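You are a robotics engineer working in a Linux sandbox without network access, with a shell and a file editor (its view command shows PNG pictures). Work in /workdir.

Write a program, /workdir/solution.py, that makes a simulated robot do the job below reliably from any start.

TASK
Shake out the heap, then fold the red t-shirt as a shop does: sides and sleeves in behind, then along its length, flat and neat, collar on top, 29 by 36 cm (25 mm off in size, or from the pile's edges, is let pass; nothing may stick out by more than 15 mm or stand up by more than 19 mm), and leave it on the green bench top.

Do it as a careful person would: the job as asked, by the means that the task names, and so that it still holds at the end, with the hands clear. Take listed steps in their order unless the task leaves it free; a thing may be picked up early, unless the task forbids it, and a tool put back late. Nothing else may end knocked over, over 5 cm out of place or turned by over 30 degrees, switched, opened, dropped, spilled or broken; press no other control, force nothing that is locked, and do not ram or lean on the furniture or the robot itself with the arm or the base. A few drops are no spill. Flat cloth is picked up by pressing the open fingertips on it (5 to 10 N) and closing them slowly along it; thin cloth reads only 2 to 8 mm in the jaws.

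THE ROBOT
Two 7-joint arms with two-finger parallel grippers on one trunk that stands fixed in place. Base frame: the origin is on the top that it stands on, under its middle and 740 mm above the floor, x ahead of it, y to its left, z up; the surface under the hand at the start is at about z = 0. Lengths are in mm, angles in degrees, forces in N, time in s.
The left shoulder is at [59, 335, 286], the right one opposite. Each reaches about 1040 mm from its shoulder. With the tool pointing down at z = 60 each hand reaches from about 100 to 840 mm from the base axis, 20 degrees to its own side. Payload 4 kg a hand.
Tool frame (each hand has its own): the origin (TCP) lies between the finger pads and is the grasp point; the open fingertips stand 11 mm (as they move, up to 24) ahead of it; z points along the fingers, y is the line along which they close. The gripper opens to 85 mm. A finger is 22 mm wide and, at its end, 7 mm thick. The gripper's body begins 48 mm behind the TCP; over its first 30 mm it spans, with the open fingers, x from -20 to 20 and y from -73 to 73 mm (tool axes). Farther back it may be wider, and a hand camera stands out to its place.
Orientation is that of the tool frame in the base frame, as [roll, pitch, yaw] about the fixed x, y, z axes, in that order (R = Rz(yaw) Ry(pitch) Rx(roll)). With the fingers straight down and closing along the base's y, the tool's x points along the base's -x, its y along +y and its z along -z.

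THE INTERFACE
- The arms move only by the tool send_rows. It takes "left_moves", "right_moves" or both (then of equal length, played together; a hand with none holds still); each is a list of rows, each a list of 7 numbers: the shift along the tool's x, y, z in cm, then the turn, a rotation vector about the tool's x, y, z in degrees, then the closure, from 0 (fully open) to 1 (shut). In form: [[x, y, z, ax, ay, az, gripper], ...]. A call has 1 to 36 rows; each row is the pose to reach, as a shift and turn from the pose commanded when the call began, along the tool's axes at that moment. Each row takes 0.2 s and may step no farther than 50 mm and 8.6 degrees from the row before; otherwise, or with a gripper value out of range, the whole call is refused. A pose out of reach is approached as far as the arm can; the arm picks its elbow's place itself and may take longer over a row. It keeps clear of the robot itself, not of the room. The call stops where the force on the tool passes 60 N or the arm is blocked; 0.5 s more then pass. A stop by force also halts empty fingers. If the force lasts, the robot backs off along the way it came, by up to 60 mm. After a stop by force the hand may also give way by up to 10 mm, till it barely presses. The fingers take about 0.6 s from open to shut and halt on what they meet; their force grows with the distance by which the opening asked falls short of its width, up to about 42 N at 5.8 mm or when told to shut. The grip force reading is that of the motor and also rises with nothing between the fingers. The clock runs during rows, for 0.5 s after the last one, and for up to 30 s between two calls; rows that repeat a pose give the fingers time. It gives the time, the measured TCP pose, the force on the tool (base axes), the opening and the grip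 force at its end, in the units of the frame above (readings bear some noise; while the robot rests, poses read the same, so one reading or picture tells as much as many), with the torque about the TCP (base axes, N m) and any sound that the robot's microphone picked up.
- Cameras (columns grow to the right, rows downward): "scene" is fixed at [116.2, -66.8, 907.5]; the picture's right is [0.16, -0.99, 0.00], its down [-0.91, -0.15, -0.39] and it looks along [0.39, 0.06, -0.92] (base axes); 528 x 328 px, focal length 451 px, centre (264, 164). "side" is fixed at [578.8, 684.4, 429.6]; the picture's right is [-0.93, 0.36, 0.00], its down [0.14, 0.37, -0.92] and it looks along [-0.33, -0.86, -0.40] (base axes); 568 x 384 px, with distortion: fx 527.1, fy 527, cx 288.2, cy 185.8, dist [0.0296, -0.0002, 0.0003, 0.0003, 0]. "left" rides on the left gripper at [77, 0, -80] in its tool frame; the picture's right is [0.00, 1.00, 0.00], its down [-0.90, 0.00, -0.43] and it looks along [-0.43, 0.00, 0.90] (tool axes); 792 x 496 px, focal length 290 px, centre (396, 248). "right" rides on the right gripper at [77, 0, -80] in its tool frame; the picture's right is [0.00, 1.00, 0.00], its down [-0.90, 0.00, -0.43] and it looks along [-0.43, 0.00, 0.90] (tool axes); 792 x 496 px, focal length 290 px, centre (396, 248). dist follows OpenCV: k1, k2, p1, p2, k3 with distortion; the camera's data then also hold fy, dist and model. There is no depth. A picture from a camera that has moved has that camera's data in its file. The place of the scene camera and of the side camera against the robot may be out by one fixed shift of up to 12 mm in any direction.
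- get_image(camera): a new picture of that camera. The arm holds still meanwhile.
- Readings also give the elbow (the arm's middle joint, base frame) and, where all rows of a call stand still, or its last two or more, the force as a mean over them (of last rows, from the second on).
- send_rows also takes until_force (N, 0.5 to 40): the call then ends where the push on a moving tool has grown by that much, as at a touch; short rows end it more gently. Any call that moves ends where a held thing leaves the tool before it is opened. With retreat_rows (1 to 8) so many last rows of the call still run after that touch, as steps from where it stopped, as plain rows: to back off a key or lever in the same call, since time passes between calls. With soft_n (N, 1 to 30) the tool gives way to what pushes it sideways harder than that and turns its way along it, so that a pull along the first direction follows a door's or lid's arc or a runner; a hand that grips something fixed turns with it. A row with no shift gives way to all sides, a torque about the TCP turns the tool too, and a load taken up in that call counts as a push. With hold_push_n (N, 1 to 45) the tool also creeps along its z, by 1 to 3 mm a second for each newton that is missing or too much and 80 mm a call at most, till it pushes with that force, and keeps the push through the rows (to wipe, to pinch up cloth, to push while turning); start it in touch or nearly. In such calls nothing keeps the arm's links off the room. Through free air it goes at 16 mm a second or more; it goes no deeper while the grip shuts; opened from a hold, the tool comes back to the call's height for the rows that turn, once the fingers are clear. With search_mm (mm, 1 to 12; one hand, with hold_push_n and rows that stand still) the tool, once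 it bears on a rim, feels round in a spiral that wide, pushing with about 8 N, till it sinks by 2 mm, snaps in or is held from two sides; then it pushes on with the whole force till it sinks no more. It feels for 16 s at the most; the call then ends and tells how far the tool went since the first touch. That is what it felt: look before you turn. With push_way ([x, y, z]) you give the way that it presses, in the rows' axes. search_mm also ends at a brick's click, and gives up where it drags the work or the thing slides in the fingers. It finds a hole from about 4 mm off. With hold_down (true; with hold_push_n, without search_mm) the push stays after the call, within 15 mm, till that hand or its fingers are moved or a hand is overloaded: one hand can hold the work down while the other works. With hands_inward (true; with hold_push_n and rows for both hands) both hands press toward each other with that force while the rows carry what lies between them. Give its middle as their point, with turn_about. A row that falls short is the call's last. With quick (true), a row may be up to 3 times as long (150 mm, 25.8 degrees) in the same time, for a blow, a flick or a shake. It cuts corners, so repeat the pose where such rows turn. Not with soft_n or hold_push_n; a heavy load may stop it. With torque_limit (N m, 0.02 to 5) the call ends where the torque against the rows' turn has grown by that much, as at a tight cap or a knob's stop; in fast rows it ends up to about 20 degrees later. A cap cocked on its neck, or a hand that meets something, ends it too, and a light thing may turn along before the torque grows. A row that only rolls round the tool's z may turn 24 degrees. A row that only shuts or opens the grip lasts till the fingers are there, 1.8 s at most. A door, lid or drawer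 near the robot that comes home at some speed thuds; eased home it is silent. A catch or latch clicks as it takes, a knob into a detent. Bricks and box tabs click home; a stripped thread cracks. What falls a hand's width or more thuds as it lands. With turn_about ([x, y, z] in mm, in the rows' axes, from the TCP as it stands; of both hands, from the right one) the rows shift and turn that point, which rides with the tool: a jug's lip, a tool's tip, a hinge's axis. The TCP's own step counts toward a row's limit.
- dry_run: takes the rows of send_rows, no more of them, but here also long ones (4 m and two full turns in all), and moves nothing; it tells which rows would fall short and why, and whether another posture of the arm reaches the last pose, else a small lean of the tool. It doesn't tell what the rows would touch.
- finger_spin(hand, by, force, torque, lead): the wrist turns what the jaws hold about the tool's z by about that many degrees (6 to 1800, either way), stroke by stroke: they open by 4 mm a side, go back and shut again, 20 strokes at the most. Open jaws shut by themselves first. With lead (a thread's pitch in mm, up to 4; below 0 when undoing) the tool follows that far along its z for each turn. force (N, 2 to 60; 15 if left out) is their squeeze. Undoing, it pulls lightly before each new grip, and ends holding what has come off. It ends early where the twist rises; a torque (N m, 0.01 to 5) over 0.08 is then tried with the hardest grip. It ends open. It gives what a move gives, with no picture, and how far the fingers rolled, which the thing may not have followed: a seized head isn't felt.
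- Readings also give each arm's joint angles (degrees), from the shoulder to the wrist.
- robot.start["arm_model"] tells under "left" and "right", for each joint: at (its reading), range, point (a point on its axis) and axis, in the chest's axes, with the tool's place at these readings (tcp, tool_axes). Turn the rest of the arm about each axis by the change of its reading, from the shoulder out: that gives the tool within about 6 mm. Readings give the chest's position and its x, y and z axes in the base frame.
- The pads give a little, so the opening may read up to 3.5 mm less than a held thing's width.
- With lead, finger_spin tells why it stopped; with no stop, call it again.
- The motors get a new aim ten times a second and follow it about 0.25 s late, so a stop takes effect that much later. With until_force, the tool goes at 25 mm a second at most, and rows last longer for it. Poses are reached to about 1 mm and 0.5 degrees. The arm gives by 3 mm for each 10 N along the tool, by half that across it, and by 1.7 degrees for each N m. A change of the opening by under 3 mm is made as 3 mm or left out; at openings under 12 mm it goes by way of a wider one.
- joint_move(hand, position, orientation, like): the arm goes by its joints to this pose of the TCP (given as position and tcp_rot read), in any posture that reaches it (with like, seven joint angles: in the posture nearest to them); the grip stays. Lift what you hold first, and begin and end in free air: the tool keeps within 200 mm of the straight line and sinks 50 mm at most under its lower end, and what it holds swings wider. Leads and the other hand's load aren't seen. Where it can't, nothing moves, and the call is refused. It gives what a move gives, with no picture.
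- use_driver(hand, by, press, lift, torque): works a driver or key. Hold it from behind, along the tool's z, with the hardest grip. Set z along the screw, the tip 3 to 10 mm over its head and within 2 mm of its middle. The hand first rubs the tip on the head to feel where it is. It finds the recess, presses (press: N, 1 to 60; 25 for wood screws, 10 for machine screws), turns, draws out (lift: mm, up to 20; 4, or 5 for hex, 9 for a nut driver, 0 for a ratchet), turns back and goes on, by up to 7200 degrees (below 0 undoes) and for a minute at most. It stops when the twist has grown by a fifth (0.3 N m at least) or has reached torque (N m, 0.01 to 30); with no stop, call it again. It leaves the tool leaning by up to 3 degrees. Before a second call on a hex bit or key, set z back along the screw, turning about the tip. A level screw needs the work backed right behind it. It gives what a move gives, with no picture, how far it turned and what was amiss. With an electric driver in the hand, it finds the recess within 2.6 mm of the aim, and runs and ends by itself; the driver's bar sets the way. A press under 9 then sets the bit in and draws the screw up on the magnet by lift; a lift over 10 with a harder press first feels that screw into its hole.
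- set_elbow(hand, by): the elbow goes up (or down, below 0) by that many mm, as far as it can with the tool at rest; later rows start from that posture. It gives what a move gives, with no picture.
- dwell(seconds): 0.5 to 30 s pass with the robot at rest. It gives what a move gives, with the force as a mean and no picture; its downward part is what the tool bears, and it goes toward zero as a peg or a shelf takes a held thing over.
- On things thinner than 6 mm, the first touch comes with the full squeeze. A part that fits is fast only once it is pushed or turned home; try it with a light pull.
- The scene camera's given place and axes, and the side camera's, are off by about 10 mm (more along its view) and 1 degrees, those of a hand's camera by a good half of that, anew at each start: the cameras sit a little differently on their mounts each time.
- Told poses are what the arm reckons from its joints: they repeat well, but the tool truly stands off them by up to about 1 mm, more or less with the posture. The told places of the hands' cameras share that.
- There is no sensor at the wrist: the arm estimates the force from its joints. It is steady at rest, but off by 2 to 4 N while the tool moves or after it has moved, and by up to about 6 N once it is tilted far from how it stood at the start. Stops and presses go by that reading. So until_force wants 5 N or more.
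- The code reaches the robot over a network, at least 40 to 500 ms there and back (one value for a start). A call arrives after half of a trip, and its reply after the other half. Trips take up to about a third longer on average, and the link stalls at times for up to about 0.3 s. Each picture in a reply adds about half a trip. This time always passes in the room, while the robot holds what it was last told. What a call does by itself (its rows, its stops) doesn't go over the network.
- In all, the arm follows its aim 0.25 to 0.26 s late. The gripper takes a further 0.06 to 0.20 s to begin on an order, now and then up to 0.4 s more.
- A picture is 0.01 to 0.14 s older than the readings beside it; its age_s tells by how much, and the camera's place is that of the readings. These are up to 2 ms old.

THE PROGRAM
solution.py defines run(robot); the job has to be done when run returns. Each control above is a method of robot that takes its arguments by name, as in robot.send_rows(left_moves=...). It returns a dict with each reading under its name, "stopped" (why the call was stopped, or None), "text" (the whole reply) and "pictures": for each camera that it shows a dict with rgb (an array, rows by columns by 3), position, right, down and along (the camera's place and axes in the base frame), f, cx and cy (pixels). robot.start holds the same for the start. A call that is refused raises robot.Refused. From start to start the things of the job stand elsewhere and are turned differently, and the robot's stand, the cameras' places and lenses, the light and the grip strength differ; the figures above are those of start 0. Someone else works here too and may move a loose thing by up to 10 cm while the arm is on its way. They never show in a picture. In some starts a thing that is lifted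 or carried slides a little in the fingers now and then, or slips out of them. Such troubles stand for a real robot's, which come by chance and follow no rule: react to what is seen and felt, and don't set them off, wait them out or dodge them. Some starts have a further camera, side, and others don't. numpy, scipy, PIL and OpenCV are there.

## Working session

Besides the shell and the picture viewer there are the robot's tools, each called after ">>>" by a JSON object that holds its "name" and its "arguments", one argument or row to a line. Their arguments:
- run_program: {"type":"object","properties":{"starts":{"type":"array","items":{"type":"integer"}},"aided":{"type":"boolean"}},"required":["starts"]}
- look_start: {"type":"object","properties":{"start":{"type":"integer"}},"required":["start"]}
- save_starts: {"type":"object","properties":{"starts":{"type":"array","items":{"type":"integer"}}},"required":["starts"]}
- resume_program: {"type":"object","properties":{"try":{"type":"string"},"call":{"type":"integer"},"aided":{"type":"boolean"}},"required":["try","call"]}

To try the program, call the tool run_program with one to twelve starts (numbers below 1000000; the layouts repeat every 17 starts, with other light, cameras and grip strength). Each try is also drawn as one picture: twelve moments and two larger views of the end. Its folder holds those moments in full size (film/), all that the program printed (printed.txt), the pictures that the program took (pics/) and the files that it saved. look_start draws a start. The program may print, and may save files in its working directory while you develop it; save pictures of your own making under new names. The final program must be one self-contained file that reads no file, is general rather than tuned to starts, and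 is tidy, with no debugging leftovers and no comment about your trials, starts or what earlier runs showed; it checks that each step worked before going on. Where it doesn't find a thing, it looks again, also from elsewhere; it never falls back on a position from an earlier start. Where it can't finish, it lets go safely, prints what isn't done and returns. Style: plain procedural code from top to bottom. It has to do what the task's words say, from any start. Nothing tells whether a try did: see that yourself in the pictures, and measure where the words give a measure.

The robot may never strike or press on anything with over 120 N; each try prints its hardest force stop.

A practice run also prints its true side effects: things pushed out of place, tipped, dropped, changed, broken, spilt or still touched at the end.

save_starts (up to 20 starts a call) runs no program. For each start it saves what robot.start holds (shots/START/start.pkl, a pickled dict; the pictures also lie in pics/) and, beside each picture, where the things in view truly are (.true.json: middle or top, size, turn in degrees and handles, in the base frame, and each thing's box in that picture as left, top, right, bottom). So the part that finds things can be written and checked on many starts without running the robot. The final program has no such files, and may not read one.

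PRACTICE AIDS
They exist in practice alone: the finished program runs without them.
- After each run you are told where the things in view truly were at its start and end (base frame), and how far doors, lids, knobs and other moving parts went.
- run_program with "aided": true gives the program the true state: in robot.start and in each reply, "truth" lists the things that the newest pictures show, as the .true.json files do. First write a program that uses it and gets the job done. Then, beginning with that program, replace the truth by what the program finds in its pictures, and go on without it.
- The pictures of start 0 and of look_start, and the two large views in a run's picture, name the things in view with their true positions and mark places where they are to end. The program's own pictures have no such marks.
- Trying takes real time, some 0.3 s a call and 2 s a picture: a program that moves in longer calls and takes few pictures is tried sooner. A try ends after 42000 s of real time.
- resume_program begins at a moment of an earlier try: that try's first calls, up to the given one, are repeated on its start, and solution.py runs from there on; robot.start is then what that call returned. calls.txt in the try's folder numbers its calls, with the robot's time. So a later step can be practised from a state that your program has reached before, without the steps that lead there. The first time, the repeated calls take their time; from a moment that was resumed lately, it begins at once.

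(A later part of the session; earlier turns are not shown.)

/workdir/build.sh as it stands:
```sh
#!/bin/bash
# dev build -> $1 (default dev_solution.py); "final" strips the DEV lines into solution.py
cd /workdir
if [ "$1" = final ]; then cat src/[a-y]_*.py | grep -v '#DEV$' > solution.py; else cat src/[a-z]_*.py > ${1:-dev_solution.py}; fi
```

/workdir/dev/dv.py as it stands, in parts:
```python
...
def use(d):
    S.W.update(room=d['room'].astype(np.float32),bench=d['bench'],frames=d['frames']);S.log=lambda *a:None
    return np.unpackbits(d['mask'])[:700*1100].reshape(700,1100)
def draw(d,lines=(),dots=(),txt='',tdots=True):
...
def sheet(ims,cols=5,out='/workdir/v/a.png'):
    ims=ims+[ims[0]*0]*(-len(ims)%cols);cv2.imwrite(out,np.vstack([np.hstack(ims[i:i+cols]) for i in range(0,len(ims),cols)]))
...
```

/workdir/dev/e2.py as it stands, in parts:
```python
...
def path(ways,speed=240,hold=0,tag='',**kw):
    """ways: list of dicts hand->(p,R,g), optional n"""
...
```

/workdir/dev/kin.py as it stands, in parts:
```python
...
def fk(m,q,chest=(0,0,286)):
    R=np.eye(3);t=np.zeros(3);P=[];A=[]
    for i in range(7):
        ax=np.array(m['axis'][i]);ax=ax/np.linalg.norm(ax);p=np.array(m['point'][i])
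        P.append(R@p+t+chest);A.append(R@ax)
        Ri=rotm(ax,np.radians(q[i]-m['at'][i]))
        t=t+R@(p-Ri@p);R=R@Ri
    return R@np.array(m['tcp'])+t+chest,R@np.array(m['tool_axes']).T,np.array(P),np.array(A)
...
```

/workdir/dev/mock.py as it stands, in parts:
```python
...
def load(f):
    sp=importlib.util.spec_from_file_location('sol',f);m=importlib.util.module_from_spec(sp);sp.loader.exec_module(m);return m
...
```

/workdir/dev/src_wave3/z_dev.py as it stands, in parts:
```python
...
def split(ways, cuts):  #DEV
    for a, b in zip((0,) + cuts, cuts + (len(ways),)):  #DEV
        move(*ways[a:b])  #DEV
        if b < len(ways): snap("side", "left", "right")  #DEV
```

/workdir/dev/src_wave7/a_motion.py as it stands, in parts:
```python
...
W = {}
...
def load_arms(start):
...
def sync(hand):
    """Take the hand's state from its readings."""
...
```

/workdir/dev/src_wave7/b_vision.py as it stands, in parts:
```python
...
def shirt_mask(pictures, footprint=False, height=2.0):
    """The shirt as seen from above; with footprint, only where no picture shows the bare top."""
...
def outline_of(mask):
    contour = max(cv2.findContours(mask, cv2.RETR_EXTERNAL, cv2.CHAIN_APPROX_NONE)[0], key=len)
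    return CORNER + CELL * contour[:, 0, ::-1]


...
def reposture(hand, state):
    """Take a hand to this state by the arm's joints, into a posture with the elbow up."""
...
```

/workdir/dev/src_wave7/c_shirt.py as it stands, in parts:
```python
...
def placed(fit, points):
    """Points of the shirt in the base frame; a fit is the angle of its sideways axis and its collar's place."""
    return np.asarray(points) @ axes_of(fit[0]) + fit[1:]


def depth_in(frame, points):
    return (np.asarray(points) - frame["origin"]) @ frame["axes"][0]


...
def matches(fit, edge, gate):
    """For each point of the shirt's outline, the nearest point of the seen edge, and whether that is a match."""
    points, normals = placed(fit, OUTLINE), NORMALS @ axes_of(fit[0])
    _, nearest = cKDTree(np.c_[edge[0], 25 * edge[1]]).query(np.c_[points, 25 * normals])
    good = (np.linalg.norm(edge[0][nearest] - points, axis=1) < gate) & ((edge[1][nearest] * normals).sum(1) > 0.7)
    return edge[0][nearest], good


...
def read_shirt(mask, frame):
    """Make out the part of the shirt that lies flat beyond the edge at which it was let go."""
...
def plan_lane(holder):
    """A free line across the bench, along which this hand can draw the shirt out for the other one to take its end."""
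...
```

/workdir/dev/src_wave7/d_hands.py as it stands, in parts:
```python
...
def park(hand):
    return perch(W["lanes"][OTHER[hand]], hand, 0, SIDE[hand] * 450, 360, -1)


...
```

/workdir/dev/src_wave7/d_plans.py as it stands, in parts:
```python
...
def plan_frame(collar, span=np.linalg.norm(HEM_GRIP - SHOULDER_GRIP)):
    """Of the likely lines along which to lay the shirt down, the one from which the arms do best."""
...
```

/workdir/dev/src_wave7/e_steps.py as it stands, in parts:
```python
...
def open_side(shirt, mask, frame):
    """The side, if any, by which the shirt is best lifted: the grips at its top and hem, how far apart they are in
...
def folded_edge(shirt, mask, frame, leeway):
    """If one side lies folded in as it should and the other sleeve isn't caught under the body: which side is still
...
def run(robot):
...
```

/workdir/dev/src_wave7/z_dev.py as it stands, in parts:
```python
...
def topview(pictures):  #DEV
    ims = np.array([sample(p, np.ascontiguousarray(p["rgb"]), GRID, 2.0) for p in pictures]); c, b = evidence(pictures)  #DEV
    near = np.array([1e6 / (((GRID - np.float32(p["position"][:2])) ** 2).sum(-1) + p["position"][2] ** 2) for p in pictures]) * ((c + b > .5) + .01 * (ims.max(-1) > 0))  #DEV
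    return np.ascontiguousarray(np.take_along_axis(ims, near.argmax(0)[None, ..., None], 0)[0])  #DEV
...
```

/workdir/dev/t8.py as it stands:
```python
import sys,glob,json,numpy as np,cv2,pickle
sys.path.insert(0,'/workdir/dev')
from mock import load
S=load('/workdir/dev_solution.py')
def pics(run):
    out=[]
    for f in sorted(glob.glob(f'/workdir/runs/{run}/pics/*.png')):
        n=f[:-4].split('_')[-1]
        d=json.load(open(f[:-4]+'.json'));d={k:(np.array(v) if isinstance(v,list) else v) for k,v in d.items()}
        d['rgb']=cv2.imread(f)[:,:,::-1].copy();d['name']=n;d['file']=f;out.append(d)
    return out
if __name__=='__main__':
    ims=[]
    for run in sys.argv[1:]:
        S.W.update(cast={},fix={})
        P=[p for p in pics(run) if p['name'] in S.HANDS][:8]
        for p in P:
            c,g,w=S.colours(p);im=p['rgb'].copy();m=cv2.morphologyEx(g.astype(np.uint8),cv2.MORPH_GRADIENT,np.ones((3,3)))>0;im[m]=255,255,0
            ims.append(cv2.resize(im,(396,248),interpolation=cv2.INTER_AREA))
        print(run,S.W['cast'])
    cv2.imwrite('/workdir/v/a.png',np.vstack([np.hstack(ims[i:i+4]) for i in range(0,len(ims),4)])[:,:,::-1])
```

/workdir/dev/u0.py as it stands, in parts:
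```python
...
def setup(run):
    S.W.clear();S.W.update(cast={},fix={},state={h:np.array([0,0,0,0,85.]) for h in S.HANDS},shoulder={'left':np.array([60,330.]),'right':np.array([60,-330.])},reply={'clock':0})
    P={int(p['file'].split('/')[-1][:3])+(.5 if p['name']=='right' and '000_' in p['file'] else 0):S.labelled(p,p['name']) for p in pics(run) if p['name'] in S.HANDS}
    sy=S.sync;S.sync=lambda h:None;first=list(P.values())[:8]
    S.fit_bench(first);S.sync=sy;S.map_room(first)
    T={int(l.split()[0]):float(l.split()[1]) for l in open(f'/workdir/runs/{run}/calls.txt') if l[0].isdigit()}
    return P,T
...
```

View /workdir/v/b.png

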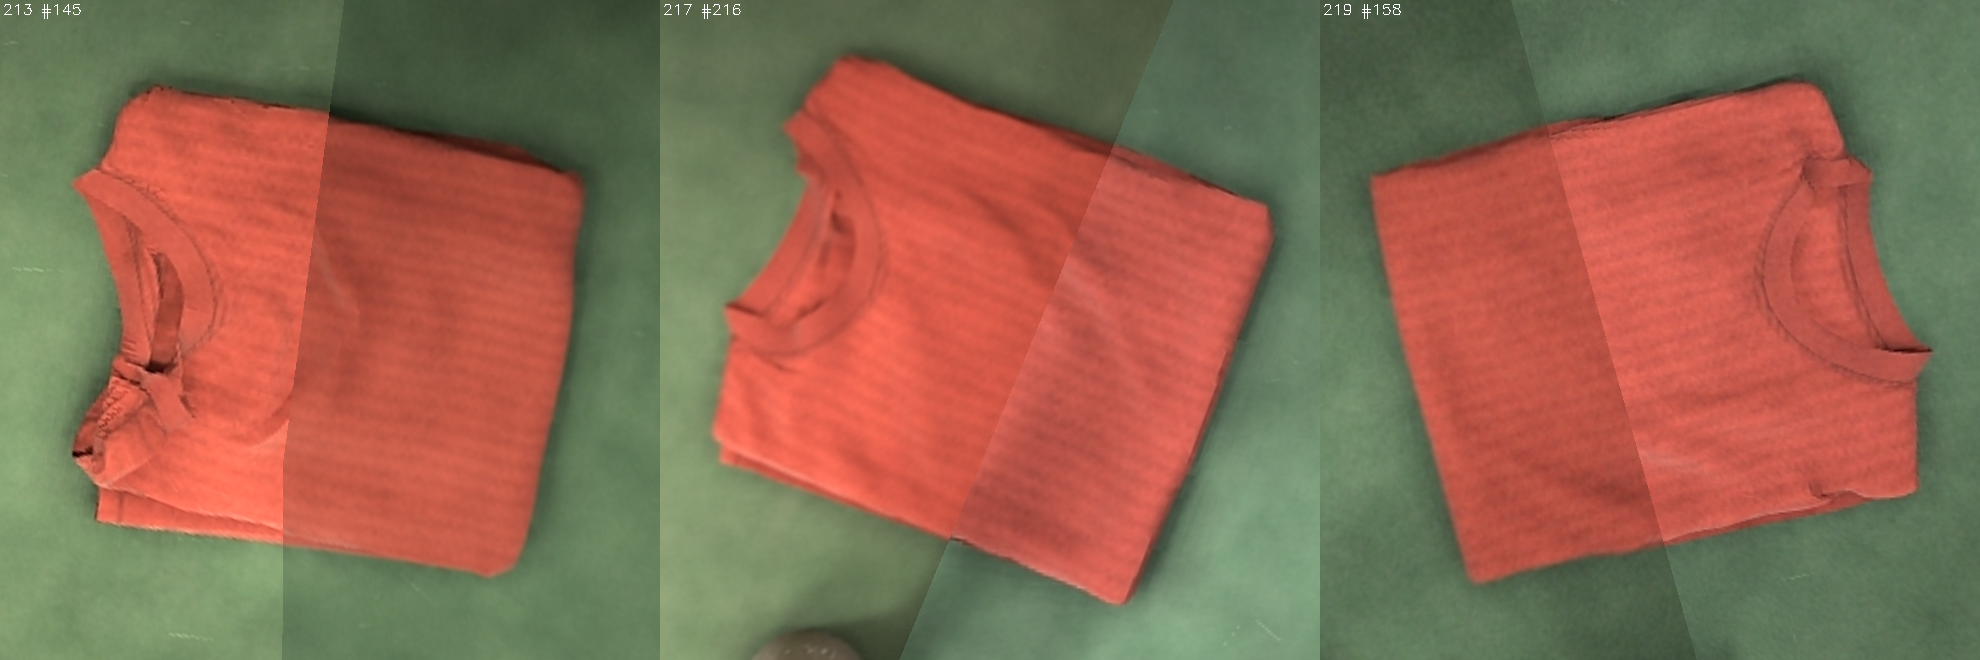

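View /workdir/v/a.png

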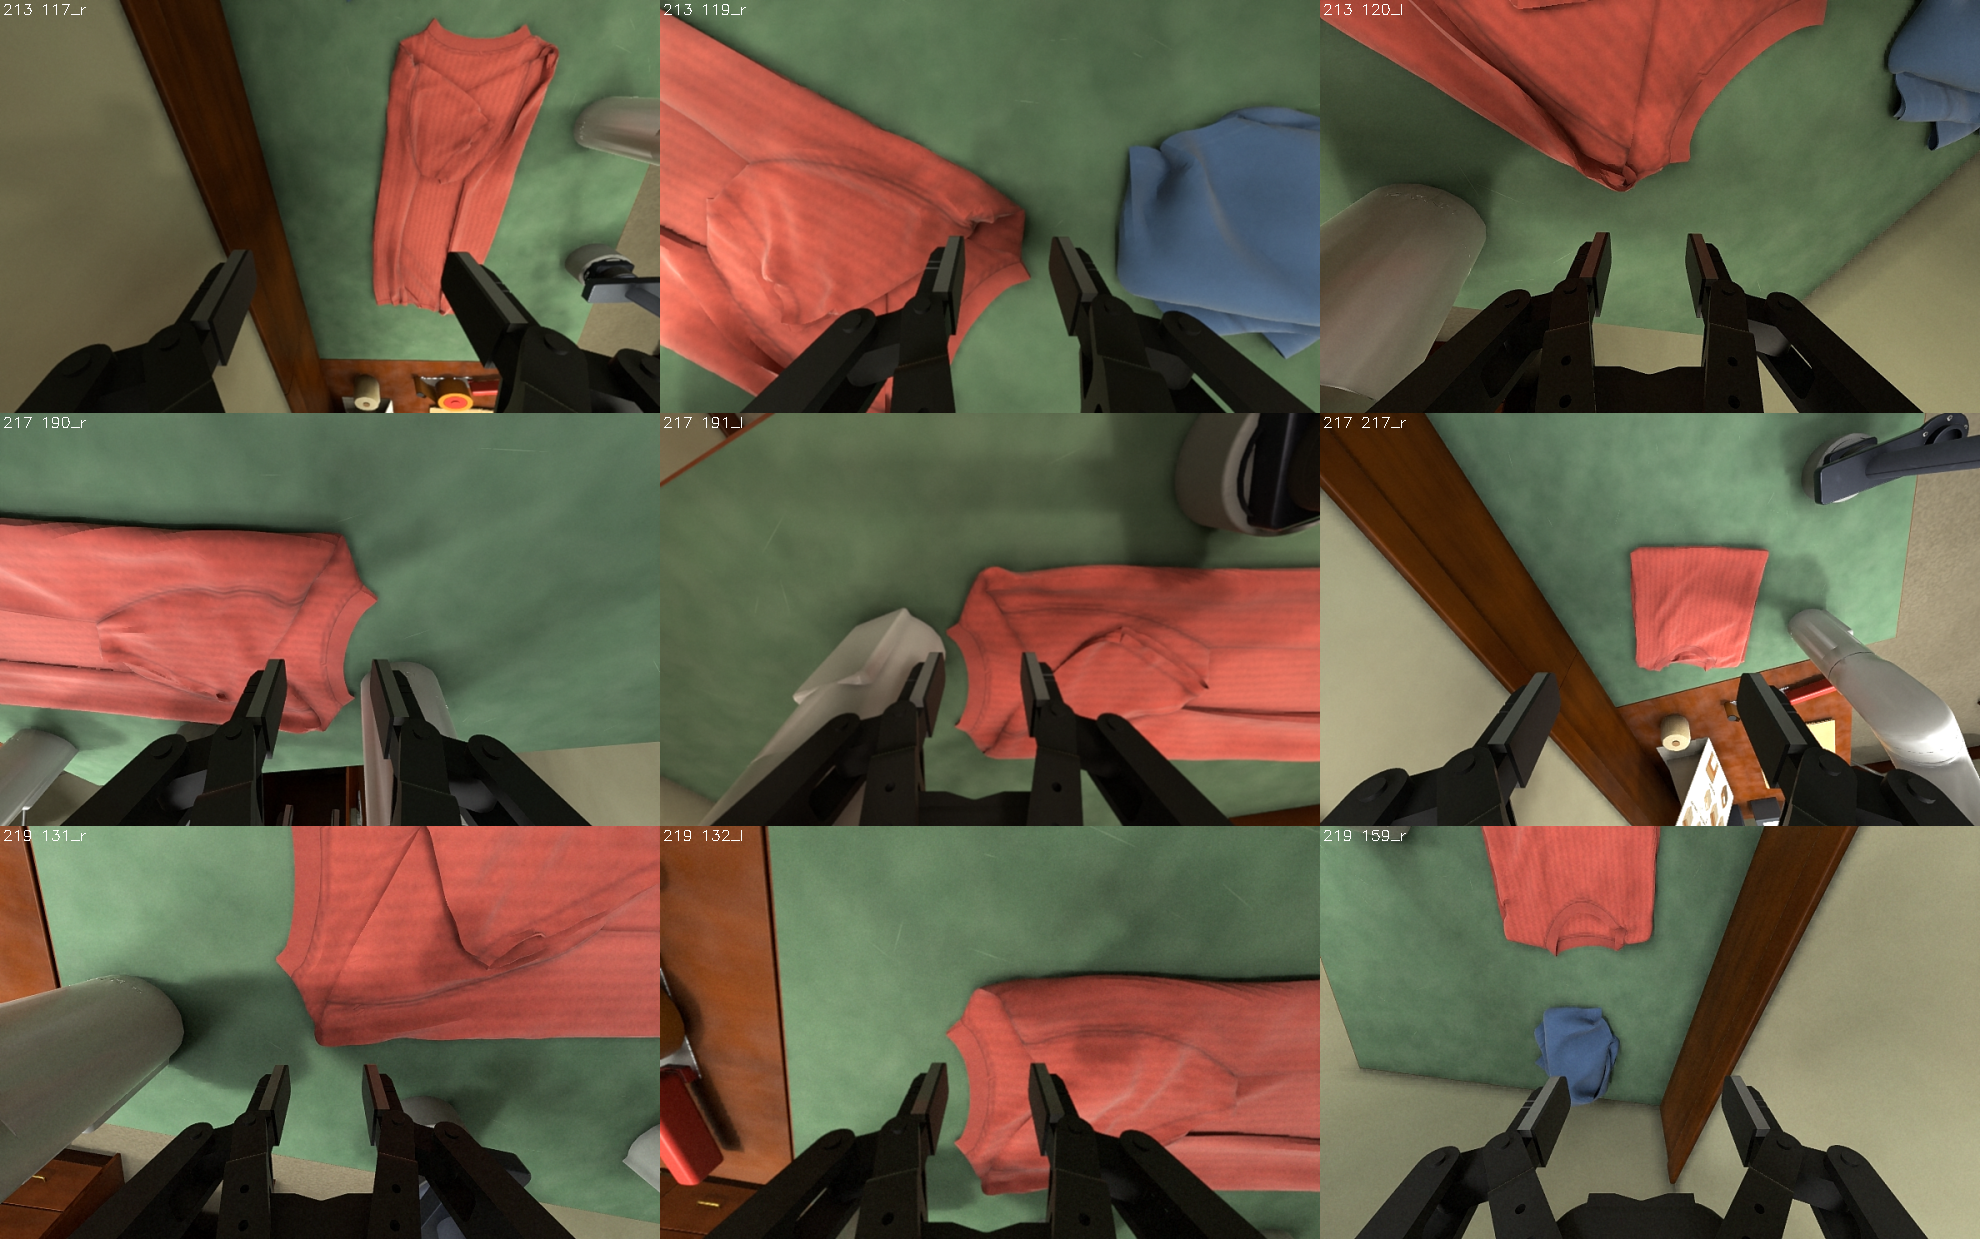

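View /workdir/runs/019_start204/film.png

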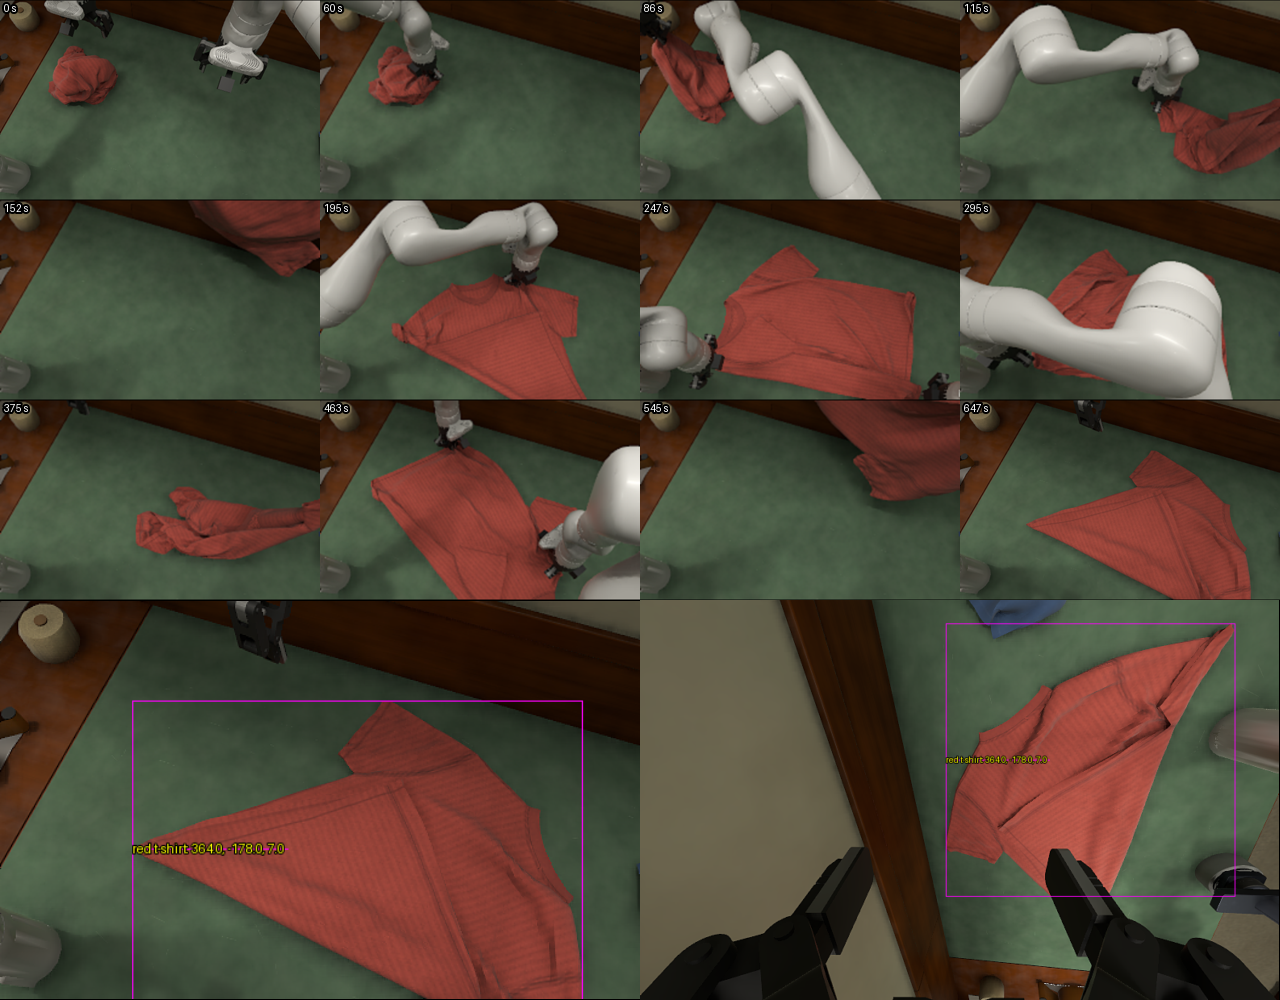

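View /workdir/runs/019_start211/film.png

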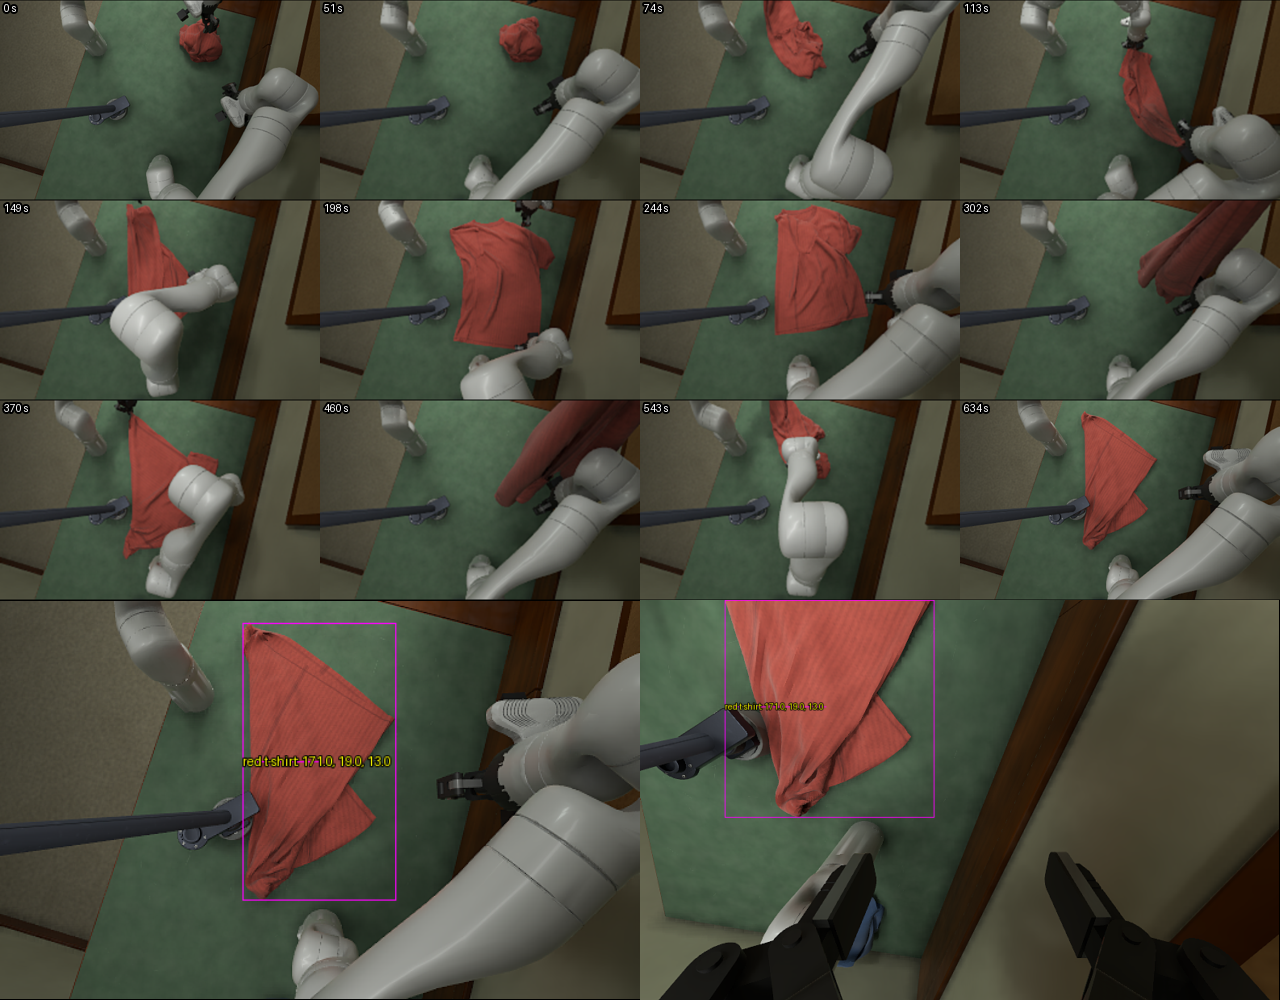

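```bash
cd /workdir && cat dev/sv.py; sed -n 1,200p dev/mock.py | grep -n "class \|def " | head -40; grep -h "^frame" runs/016_start106/log.txt runs/017_start109/log.txt runs/018_start123/log.txt runs/017_start120/log.txt runs/018_start137/log.txt runs/018_start119/log.txt runs/018_start150/log.txt runs/018_start139/log.txt
```

```text
import sys,os;sys.path.insert(0,'/workdir/dev')
import mock,numpy as np,multiprocessing as mp
def job(n):
    m=mock.load('/workdir/dev_solution.py');os.chdir('/tmp');out=[];m.log=lambda *a:out.append(' '.join(map(str,a))[:170]) if a[0] in('bench','frame','risk','lane','try','crosswise') else None
    r=mock.Robot(n,1);m.fold_shirt=lambda p:None
    try:m.run(r)
    except Exception as e:out.append(repr(e))
    return f'## {n} wall {r.wall:.0f} end {r.end:.0f}\n'+'\n'.join(out+r.ev)
with mp.Pool(2) as p:print(*p.map(job,map(int,sys.argv[1:])),sep='\n')
7:def tipz(w):return 11+53*(np.cos(np.arcsin((w/2-5.1)/57))-.755)
10:def box(c,h):return (c+BV*h)[BT]
11:def tube(a,b,r,n=10):
18:def heap(seed):
32:class Robot:
33:    class Refused(Exception):pass
34:    def __init__(s,n,seed=0,aided=True,state=None,**ck):
46:    def truth(s):
51:    def rep(s,stopped=None):
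59:    def forces(s):
67:    def balls(s,h):
71:    def tick(s,T=.1):
99:    def enter(s):
102:    def snap(s):
105:    def send_rows(s,left_moves=None,right_moves=None,quick=False,hold_push_n=None,until_force=None,**k):
127:    def dwell(s,seconds):
131:    def set_elbow(s,hand,by):
140:    def joint_move(s,hand,position,orientation,like):
144:    def render(s,cam,size,tint=False,thin=False):
164:    def pic(s,k):
170:    def get_image(s,camera):
174:    def preset(s,W):
183:    def savefilm(s,f,cols=5,last=40):
185:def load(f):
frame 1 {'cost': 82, 'origin': [120, 164], 'angle': -15, 'extent': 510} [560, 400]
frame -1 {'cost': 109, 'origin': [115, 176], 'angle': -12, 'extent': 418} [450, 410]
frame 0 {'cost': 52, 'origin': [145, 236], 'angle': -21, 'extent': 480} [560, 400]
frame 0 {'cost': 34, 'origin': [120, 200], 'angle': -18, 'extent': 482} [560, 405]
frame 1 {'cost': 45, 'origin': [150, 152], 'angle': -18, 'extent': 527} [585, 425]
frame -1 {'cost': 95, 'origin': [135, 116], 'angle': -27, 'extent': 438} [470, 430]
frame 0 {'cost': 54, 'origin': [125, 152], 'angle': -24, 'extent': 490} [565, 415]
frame 0 {'cost': 33, 'origin': [130, 140], 'angle': -27, 'extent': 492} [555, 430]
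frame 1 {'cost': 129, 'origin': [115, 164], 'angle': -12, 'extent': 513} [565, 405]
frame -1 {'cost': 106, 'origin': [115, 176], 'angle': -9, 'extent': 423} [455, 415]
frame 0 {'cost': 65, 'origin': [170, 260], 'angle': -15, 'extent': 460} [540, 380]
frame 0 {'cost': 45, 'origin': [150, 224], 'angle': -15, 'extent': 475} [555, 395]
frame 1 {'cost': 155, 'origin': [125, 236], 'angle': 0, 'extent': 510} [560, 400]
frame -1 {'cost': 130, 'origin': [125, 236], 'angle': -3, 'extent': 403} [435, 395]
frame 0 {'cost': 89, 'origin': [160, 272], 'angle': -15, 'extent': 420} [500, 340]
frame 0 {'cost': 52, 'origin': [195, 344], 'angle': -12, 'extent': 470} [550, 390]
frame 1 {'cost': 200, 'origin': [125, 236], 'angle': 0, 'extent': 510} [560, 400]
frame -1 {'cost': 128, 'origin': [125, 236], 'angle': -3, 'extent': 403} [435, 395]
frame 0 {'cost': 88, 'origin': [160, 272], 'angle': -15, 'extent': 420} [500, 340]
frame 0 {'cost': 52, 'origin': [195, 344], 'angle': -12, 'extent': 470} [550, 390]
frame 1 {'cost': 7, 'origin': [175, -148], 'angle': 9, 'extent': 530} [590, 495]
frame -1 {'cost': 24, 'origin': [195, 104], 'angle': -30, 'extent': 527} [425, 585]
frame 0 {'cost': 19, 'origin': [205, -100], 'angle': -6, 'extent': 500} [465, 545]
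frame 0 {'cost': 11, 'origin': [180, -172], 'angle': 0, 'extent': 490} [530, 530]
frame 1 {'cost': 236, 'origin': [120, 224], 'angle': -3, 'extent': 460} [485, 390]
frame -1 {'cost': 379, 'origin': [115, 284], 'angle': -48, 'extent': 500} [515, 545]
frame 0 {'cost': 107, 'origin': [120, 260], 'angle': -12, 'extent': 430} [510, 350]
frame 0 {'cost': 78, 'origin': [130, 248], 'angle': -9, 'extent': 440} [520, 360]
frame 1 {'cost': 204, 'origin': [105, 152], 'angle': -3, 'extent': 396} [390, 420]
frame -1 {'cost': 194, 'origin': [100, 152], 'angle': -6, 'extent': 433} [385, 445]
frame 0 {'cost': 135, 'origin': [135, 128], 'angle': 6, 'extent': 378} [420, 335]
frame 0 {'cost': 109, 'origin': [100, 212], 'angle': -6, 'extent': 412} [375, 450]
```

```bash
cd /workdir && sed -n 32,66p dev/mock.py && sed -n 99,143p dev/mock.py && sed -n 282,306p src/a_motion.py
```

```text
class Robot:
    class Refused(Exception):pass
    def __init__(s,n,seed=0,aided=True,state=None,**ck):
        d=pickle.load(open(f'/workdir/shots/{n}/start.pkl','rb'));s.M=d['arm_model'];s.clock=0;s.aided=aided;s.rng=rng=np.random.default_rng(seed*100+n)
        tr=json.load(open(f'/workdir/shots/{n}/pics/000_scene.true.json'))['things'];s.b=b=tr[0];a=np.radians(b['yaw'])
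        s.u=np.array([np.cos(a),np.sin(a),0]);s.v=np.array([np.sin(a),-np.cos(a),0]);s.wall=s.v@b['top']+390;s.end=s.u@b['top']+639
        s.c=c=CL.Cloth(**(ck or (dict(bend=.0005,comp=.006,h=2.6,muc=.5,mut=.6) if os.environ.get('HUNG') else dict(h=2.6))));x=heap(seed)[:,:3];x=Rot.from_euler('z',rng.uniform(0,6.3)).apply(x-x.mean(0)*[1,1,0])+np.array(tr[1]['centre'])*[1,1,0];x-=s.v*max(0,(x@s.v).max()-s.wall+5);c.x=f4(x)
        if state is not None:c.x=f4(state(s))
        c.pl=f4(np.array([[0,0,1],-s.v]));c.pd=np.float32([c.h/2,-s.wall+2])
        s.q={h:np.array(d[h+'_joint angles']) for h in('left','right')};s.cmd={h:fk(s.M[h],s.q[h])[:2] for h in s.q};s.w={h:85. for h in s.q};s.g={h:85. for h in s.q};s.held={h:None for h in s.q};s.w0=dict(s.w)
        s.cams={k:v for k,v in d['pictures'].items() if k in('scene','side')};s.err={k:(rng.normal(0,3 if k in s.q else 7,3),Rot.from_rotvec(rng.normal(0,.3 if k in s.q else .6,3),degrees=True).as_matrix()) for k in d['pictures']}
        s.still=99;s.awake=0;s.film=[];s.ev=[];s.cpu=None;s.comp=0;s.lastsp=None;s.slip=float(os.environ.get('SLIP',0));s.lost=False;s.layers=1;s.sticky=None
        s.fixed=np.array([[60,y,z,48] for y in(330,-330) for z in range(0,300,30)]+[[0,0,z,48] for z in(0,30,60,90)]+[[-.2*(z-90),0,z,22] for z in range(110,900,25)],float)
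        s.start={**s.rep(),'arm_model':s.M,'chest position':[0,0,286.],'pictures':{k:s.pic(k) for k in d['pictures']}};s.cpu=time.process_time()
    def truth(s):
        c=s.c;x=c.x[:,:3].astype(float);m=np.zeros((400,400),np.uint8)
        for t in ((x[:,:2]-x[:,:2].mean(0))/4+200)[c.T].astype(np.int32):cv2.fillConvexPoly(m,t,1)
        A=c.P[c.T[c.side>0],:2];u,v=A[:,1]-A[:,0],A[:,2]-A[:,0];A=np.abs(u[:,0]*v[:,1]-u[:,1]*v[:,0]).sum()/2
        return [s.b,dict(name='red t-shirt',centre=x.mean(0).round().tolist(),own_corners=x[c.corners].round().tolist(),neck=x[c.neck].round().tolist(),top_z=round(x[:,2].max()),lies_open=round(m.sum()*16/A,2))]
    def rep(s,stopped=None):
        r={'stopped':stopped,'clock':round(s.clock,1),'pictures':{},'text':''}
        if s.aided:r['truth']=s.truth()
        F=s.forces()
        for h in s.q:
            p,Rm,P,A=fk(s.M[h],s.q[h]);r[h+'_position']=np.round(p,1).tolist();r[h+'_tcp_rot']=Rot.from_matrix(Rm).as_euler('xyz',degrees=True).round(1).tolist();r[h+'_force']=(F[h]+s.rng.normal(0,1.0,3)).round(1).tolist()
            r[h+'_gripper_width']=round(max(s.w[h],4.3 if s.held[h] else 0),1);r[h+'_joint angles']=s.q[h].round(1).tolist();r[h+'_elbow']=P[3].tolist()
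        s.cpu=time.process_time();return r
    def forces(s):
        F={h:np.zeros(3) for h in s.q}
        if all(s.held.values()):
            i,j=s.held['left'][0],s.held['right'][0];c=s.c;d=c.x[i,None,:3]-c.x[j,:3];L=np.linalg.norm(d,axis=2);e=(L-np.linalg.norm(c.P[i,None,:2]-c.P[j,:2],axis=2)*1.01).max()
            f=max(0,e)*.3*d.mean((0,1))/L.mean();F={'left':-f,'right':f}
        for h in s.q:
            p,Rm,_,_=fk(s.M[h],s.q[h]);F[h][2]+=max(0,3-(p+Rm[:,2]*tipz(s.w[h]))[2])*3.3
        return F
    def enter(s):
        t=time.process_time()-s.cpu;s.comp+=t
        for k in range(int(np.ceil(min(t,3)/.1))):s.tick()
    def snap(s):
        cam=dict(position=np.array([380,0,2600.])+s.u*(s.end-640)*.5,right=-s.u,down=-s.v,along=np.array([0,0,-1.]),f=640,cx=160,cy=100);cam['position']=s.u*(s.end-500)+s.v*(s.wall-370)+[0,0,2600]
        im=s.render(cam,(320,220),True,thin=True);cv2.putText(im,f'{s.clock:.0f}',(2,12),0,.45,(255,255,255));s.film.append(im)
    def send_rows(s,left_moves=None,right_moves=None,quick=False,hold_push_n=None,until_force=None,**k):
        s.enter();mv={h:np.array(m) for h,m in(('left',left_moves),('right',right_moves)) if m is not None};n=len(list(mv.values())[0]);c0=dict(s.cmd);stop=None
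        for h,m in mv.items():
            z=np.vstack([np.zeros(7),m]);R=Rot.from_rotvec(z[:,3:6],degrees=True);k=3 if quick else 1;da=np.degrees((R[:-1].inv()*R[1:]).magnitude()).max();dp=np.linalg.norm(np.diff(z[:,:3],axis=0),axis=1).max()
            if n>36 or len(m)!=n or dp>5*k or da>8.6*k or m[:,6].min()<0 or m[:,6].max()>1:raise s.Refused(f'row too long {dp} {da}')
        for i in range(n):
            q1={};dq=0
            for h,m in mv.items():
                p=c0[h][0]+c0[h][1]@m[i,:3]*10;R=c0[h][1]@Rot.from_rotvec(m[i,3:6],degrees=True).as_matrix();s.g[h]=85*(1-m[i,6])
                if hold_push_n:p[2]=1-R[2,2]*tipz(s.g[h])
                q1[h],e=ik(s.M[h],s.q[h],p,R,8);s.cmd[h]=(p,R) if e<3 else fk(s.M[h],q1[h])[:2];dq=max(dq,np.abs(q1[h]-s.q[h]).max())
                if e>5 and not(s.ev and 'SHORT' in s.ev[-1]):s.ev.append(f'{s.clock:.1f} {h} SHORT {e:.0f} {q1[h].round()}')
            k=max(2,int(np.ceil(dq/7.5)));q0=dict(s.q)
            for j in range(k):
                for h in q1:s.q[h]=q0[h]+(q1[h]-q0[h])*(j+1)/k
                s.tick()
            f=max(np.linalg.norm(x) for x in s.forces().values())
            if f>60 or(until_force and f>until_force):stop='force';break
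            if s.lost:stop='the held thing left the tool';s.lost=False;break
        if stop:s.cmd={h:fk(s.M[h],s.q[h])[:2] for h in s.q}
        for j in range(6):s.tick()
        s.snap();return s.rep(stop)
    def dwell(s,seconds):
        s.enter()
        for j in range(int(seconds*10)):s.tick()
        return s.rep()
    def set_elbow(s,hand,by):
        s.enter();m=s.M[hand];q=s.q[hand];p,R,P,A=fk(m,q);z0=P[3,2];sg=np.sign(by)
        for it in range(150):
            _,_,P,A=fk(m,q);nv=np.linalg.svd(jac(p,P,A))[2][-1];z=[fk(m,q+nv*d)[2][3,2] for d in(1.5,-1.5)];k=int(np.argmax(np.array(z)*sg))
            if (z[k]-P[3,2])*sg<=0 or (P[3,2]-z0)*sg>=abs(by):break
            q,_=ik(m,q+nv*(1.5,-1.5)[k],p,R)
        s.q[hand]=q
        for j in range(16):s.tick()
        return s.rep()
    def joint_move(s,hand,position,orientation,like):
        s.enter();s.q[hand],e=ik(s.M[hand],np.array(like,float),np.array(position),Rot.from_euler('xyz',orientation,degrees=True).as_matrix(),60);s.lastsp=None
        for j in range(50):s.tick()
        return s.rep()
    pressing = (states[..., 2] < 4) & (states[..., 4] > 0)
    tilts = np.stack([tilt_for(hand, states[:, k, :3]) for k, hand in enumerate(HANDS)], 1)

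    def outcome(xs):
        change = np.zeros((len(xs),) + goals.shape)
        change[:, give > 0] = xs * give[give > 0]
        turned = np.cumsum(change[..., :7] * [0, 0, 0, 1, 0, 1, 1], axis=1)
        varied = filled(goals + change * (np.arange(8) < 3)) + turned
        faults = rehearse(np.einsum("rk,nkhs->nrhs", shares, varied))
        askew = ((tilts + varied[..., 5:7]) * np.moveaxis(direction(varied[..., 3]), 0, -1)).sum(-1)[:, pressing]
        aslant = np.maximum(np.linalg.norm(varied[:, 1:, :, 5:7], axis=-1) - 20, 0).reshape(len(xs), -1)
        strain = np.c_[xs, (turned[..., [3, 5, 6]] / [20, 12, 12]).reshape(len(xs), -1), 1.5 * askew, aslant / 3]
        return varied, faults, strain

    def errors(xs):
        _, faults, strain = outcome(xs)
        return np.c_[faults.reshape(len(xs), -1), strain]

    def slopes(x):
        tried = errors(x + 0.1 * np.eye(len(x) + 1, len(x), -1))
        return (tried[1:] - tried[0]).T / 0.1

    x = np.zeros((give > 0).sum())
    (varied,), (faults,), (strain,) = outcome(x[None])
    if len(x) and faults.max(0).sum() > (MOST_RISK - 4 if all("eased" in way for way in ways) else 3):
```

```bash
cd /workdir && ./build.sh && cat > dev/kinbot.py <<'EOF'
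# kinematics-only robot
import sys; sys.path.insert(0,'/workdir/dev')
import mock,numpy as np,pickle,copy
class Kin(mock.Robot):
    taut=620
    def pic(s,k):return {}
    def snap(s):pass
    def enter(s):pass
    def truth(s):return []
    def tick(s,T=.1):
        s.clock+=T
        for h in s.q:s.w[h]=s.g[h];s.held[h]=True if s.g[h]<1 else None
    def forces(s):
        F={h:np.zeros(3) for h in s.q}
        if all(s.held.values()):
            d=np.subtract(*[mock.fk(s.M[h],s.q[h])[0] for h in s.q]);L=np.linalg.norm(d);f=max(0,L-s.taut+30)*.1*d/L;F={'left':-f,'right':f}
        return F
def fresh(S,n,bench,room):
    r=Kin(n,1,aided=False);S.W.clear();S.W.update(robot=r,reply=r.start,cast={},fix={});S.load_arms(r.start)
    S.W.update(bench=bench,room=room.astype(np.float32));return r
def perch(S):
    S.W['lanes']={h:S.plan_lane(h) for h in S.HANDS}
    for h in S.HANDS:S.sync(h);S.reposture(h,S.park(h))
EOF
cat > dev/ds7.py <<'EOF'
import sys; sys.path.insert(0,'/workdir/dev')
from u0 import *
from kinbot import *
import multiprocessing as mp
SP={'019_start204':'71d 88 104 120 173d 188 201 219 235 263d','019_start208':'74d 144d 160 174 192 208','019_start211':'53d 69 85 125d 141 227d','019_start213':'61d 77 90 103','019_start217':'70d 87 130d 146 161 176','019_start219':'58d 87d 103 116'}
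def job(run):
    P,T=setup(run);ks=SP[run].split();ms=[]
    for k in ks:
        pp=[P[int(k.strip('d'))],P[int(k.strip('d'))+1]];ms.append((S.shirt_mask(pp),S.topview(pp)))
    bench,room=S.W['bench'],S.W['room'];n=int(run[9:])%17;fresh(S,n,bench,room);perch(S)
    F=[S.plan_frame(1),S.plan_frame(-1),S.plan_frame(0,790),S.plan_frame(0,700)];out=[]
    print(run,[(round(f['cost']),f['origin'].tolist(),round(f['angle']),[int(v) for v in f['limits'].values()]) for f in F])
    for k,(m,im) in zip(ks,ms):
        o=S.outline_of(m)
        f=max([f for f in F if (f['collar']==0)==k.endswith('d')],key=lambda f:(np.abs(S.depth_in(f,o)-5)<18).sum()-3*(S.depth_in(f,o)<-30).sum()+(0 if not f['collar'] else 1000*np.sign(f['collar']*(((o[S.depth_in(f,o)>S.depth_in(f,o).max()-30].mean(0)-o.mean(0))@f['axes'][1])))*0))
        out.append(dict(name=f"9_{run[9:]}#{k}",run=run,k=int(k.strip('d')),frame=f,F=F,mask=np.packbits(m),top=cv2.imencode('.jpg',im)[1],T=None,room=room.astype(np.int16),bench=bench,frames={1:F[0],-1:F[1]}))
    return out
with mp.Pool(2) as p:D=sum(p.map(job,SP),[])
pickle.dump(D,open('/workdir/loc/ds7.pkl','wb'));print([(d['name'],d['frame']['collar']) for d in D if d['frame']['collar']])
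EOF
cd /tmp && time OMP_NUM_THREADS=1 python3 /workdir/dev/ds7.py
```

```text
[('9_204#88', 1), ('9_204#104', 1), ('9_204#120', 1), ('9_204#188', -1), ('9_204#201', -1), ('9_204#219', -1), ('9_204#235', -1), ('9_208#160', 1), ('9_208#174', 1), ('9_208#192', 1), ('9_208#208', 1), ('9_211#69', -1), ('9_211#85', 1), ('9_211#141', -1), ('9_213#77', -1), ('9_213#90', -1), ('9_213#103', -1), ('9_217#87', 1), ('9_217#146', -1), ('9_217#161', -1), ('9_217#176', -1), ('9_219#103', 1), ('9_219#116', 1)]
real	3m52.323s
user	7m25.356s
sys	0m0.711s
```

```bash
cd /workdir && cat > dev/u5.py <<'EOF'
import sys; sys.path.insert(0,'/workdir/dev')
from dv import *
D7=pickle.load(open('/workdir/loc/ds7.pkl','rb'))
for d in D7:
    if d['name']=='9_211#69':d['frame']=d['frames'][1]
pickle.dump(D7,open('/workdir/loc/ds7.pkl','wb'))
seen=set()
for d in D7:
    if d['run'] not in seen:seen.add(d['run']);print(d['run'],[(round(f['cost']),f['origin'].tolist(),round(f['angle']),[int(v) for v in f['limits'].values()]) for f in d['F']])
ims=[]
for d in D+D7:
    m=use(d);sh=S.read_shirt(m,d['frame']);f=d['frame'];side=None;fl=None;t='nofit'
    if sh:
        side=S.open_side(sh,m,f);sh['fit'];o=S.placed(sh['fit'],S.OUTLINE);dep=S.depth_in(f,o)-np.median(S.depth_in(f,sh['near']))
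        fl=(o-2*dep[:,None]*f['axes'][0])[dep<0];fl=fl if len(fl)>2 else None
        t=' '.join(f"{S.matches(sh['fit'],sh['edge'],g)[1][sh['due']].mean():.2f}" for g in(18,10,7))+(' ex' if side and side['exact'] else '')+(' EDGE' if f['collar'] and S.folded_edge(sh,m,f,0) else '')
    if f['collar']:print(d['name'],f['collar'],t,end=' | ')
    if d['name'][0]=='9':ims.append(draw(d,[S.placed(sh['fit'],S.OUTLINE),fl] if sh else [],[side['top'],side['hem']] if side else [],f"c{f['collar']} "+t,False))
sheet(ims,6)
EOF
OMP_NUM_THREADS=1 python3 dev/u5.py
```

```text
019_start204 [(8, [175.0, -148.0], 9, [590, 495]), (25, [190.0, 104.0], -30, [435, 590]), (17, [175.0, -136.0], -9, [480, 575]), (9, [145.0, -196.0], 0, [565, 565])]
019_start208 [(169, [115.0, 164.0], -15, [565, 405]), (108, [115.0, 176.0], -12, [455, 415]), (64, [165.0, 260.0], -15, [545, 385]), (44, [140.0, 224.0], -15, [560, 400])]
019_start211 [(63, [165.0, 128.0], -30, [580, 425]), (95, [135.0, 116.0], -27, [470, 430]), (64, [125.0, 152.0], -24, [565, 415]), (38, [130.0, 140.0], -27, [550, 430])]
019_start213 [(8, [175.0, -148.0], 9, [590, 495]), (50, [230.0, -124.0], -12, [430, 550]), (17, [190.0, -148.0], -6, [480, 560]), (9, [145.0, -196.0], 0, [565, 565])]
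019_start217 [(39, [140.0, -160.0], 15, [565, 410]), (68, [115.0, 80.0], -21, [420, 580]), (32, [120.0, -244.0], -3, [470, 510]), (19, [120.0, -208.0], 0, [490, 490])]
019_start219 [(10, [165.0, -160.0], 15, [590, 435]), (94, [170.0, -148.0], -9, [450, 545]), (29, [150.0, -268.0], 12, [545, 435]), (20, [170.0, -148.0], -6, [455, 530])]
6_105@216 -1 0.90 0.82 0.75 ex | 6_105@251 -1 0.99 0.80 0.74 ex | 6_105@293 -1 1.00 0.97 0.80 ex | 6_106@214 -1 0.95 0.80 0.67 ex | 6_106@245 -1 0.95 0.90 0.84 ex | 6_106@281 -1 0.94 0.85 0.81 ex | 6_106@312 -1 0.96 0.90 0.83 ex | 6_115@194 1 nofit | 6_115@203 1 nofit | 6_115@214 1 nofit | 6_116@267 1 nofit | 6_34@242 1 0.97 0.82 0.75 ex | 6_34@276 1 0.99 0.84 0.61 ex EDGE | 6_40@162 1 0.95 0.79 0.70 ex | 6_40@197 1 1.00 0.89 0.80 ex EDGE | 7_109@277 1 0.86 0.69 0.58 ex | 7_109@308 1 0.99 0.82 0.72 ex EDGE | 7_114@213 1 nofit | 7_114@342 -1 0.90 0.66 0.57 ex | 7_120@255 1 1.00 0.94 0.84 ex | 7_120@291 1 1.00 0.94 0.78 ex EDGE | 7_120@329 1 0.93 0.83 0.70 ex EDGE | 7_122@205 1 nofit | 7_132@257 -1 0.96 0.72 0.63 ex | 7_132@314 -1 0.99 0.92 0.76 ex EDGE | 7_132@372 -1 1.00 0.87 0.68 ex EDGE | 7_133@220 1 0.91 0.61 0.50 ex | 8_119@186 -1 0.60 0.41 0.31 | 8_119@224 -1 0.80 0.62 0.52 | 8_119@255 1 nofit | 8_119@290 -1 0.62 0.60 0.51 | 8_119@430 1 0.71 0.54 0.40 | 8_119@466 -1 0.68 0.54 0.46 | 8_123@186 1 0.64 0.62 0.48 | 8_123@320 1 0.77 0.65 0.58 ex | 8_123@352 1 0.74 0.51 0.41 | 8_123@389 1 0.97 0.74 0.61 ex | 8_123@439 1 0.59 0.41 0.33 | 8_123@481 -1 0.76 0.60 0.54 ex | 8_125@146 1 0.91 0.68 0.52 ex | 8_125@178 1 1.00 0.83 0.69 ex EDGE | 8_137@286 -1 0.77 0.62 0.48 ex | 8_137@320 -1 0.93 0.74 0.58 ex | 8_137@349 -1 1.00 0.77 0.55 ex EDGE | 8_139@194 -1 0.65 0.46 0.34 | 8_139@238 -1 nofit | 8_139@274 1 nofit | 8_139@332 1 nofit | 8_150@188 1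 0.72 0.47 0.37 | 8_150@218 1 0.87 0.83 0.69 ex | 8_150@249 1 1.00 0.89 0.63 ex EDGE | 9_204#88 1 0.65 0.52 0.35 | 9_204#104 1 0.77 0.65 0.58 ex | 9_204#120 1 nofit | 9_204#188 -1 0.79 0.69 0.60 ex | 9_204#201 -1 0.60 0.56 0.45 | 9_204#219 -1 0.68 0.54 0.47 | 9_204#235 -1 0.61 0.48 0.34 | 9_208#160 1 0.59 0.46 0.40 | 9_208#174 1 0.67 0.46 0.34 | 9_208#192 1 0.63 0.53 0.48 | 9_208#208 1 0.57 0.45 0.37 | 9_211#69 1 0.74 0.48 0.35 | 9_211#85 1 0.52 0.43 0.38 | 9_211#141 -1 0.66 0.49 0.42 | 9_213#77 -1 0.90 0.77 0.66 ex | 9_213#90 -1 1.00 0.93 0.81 ex EDGE | 9_213#103 -1 1.00 0.85 0.67 ex EDGE | 9_217#87 1 0.67 0.45 0.37 | 9_217#146 -1 0.87 0.75 0.70 ex EDGE | 9_217#161 -1 1.00 0.88 0.78 ex | 9_217#176 -1 0.96 0.72 0.64 ex EDGE | 9_219#103 1 0.98 0.84 0.67 ex | 9_219#116 1 1.00 0.97 0.85 ex EDGE | 
```

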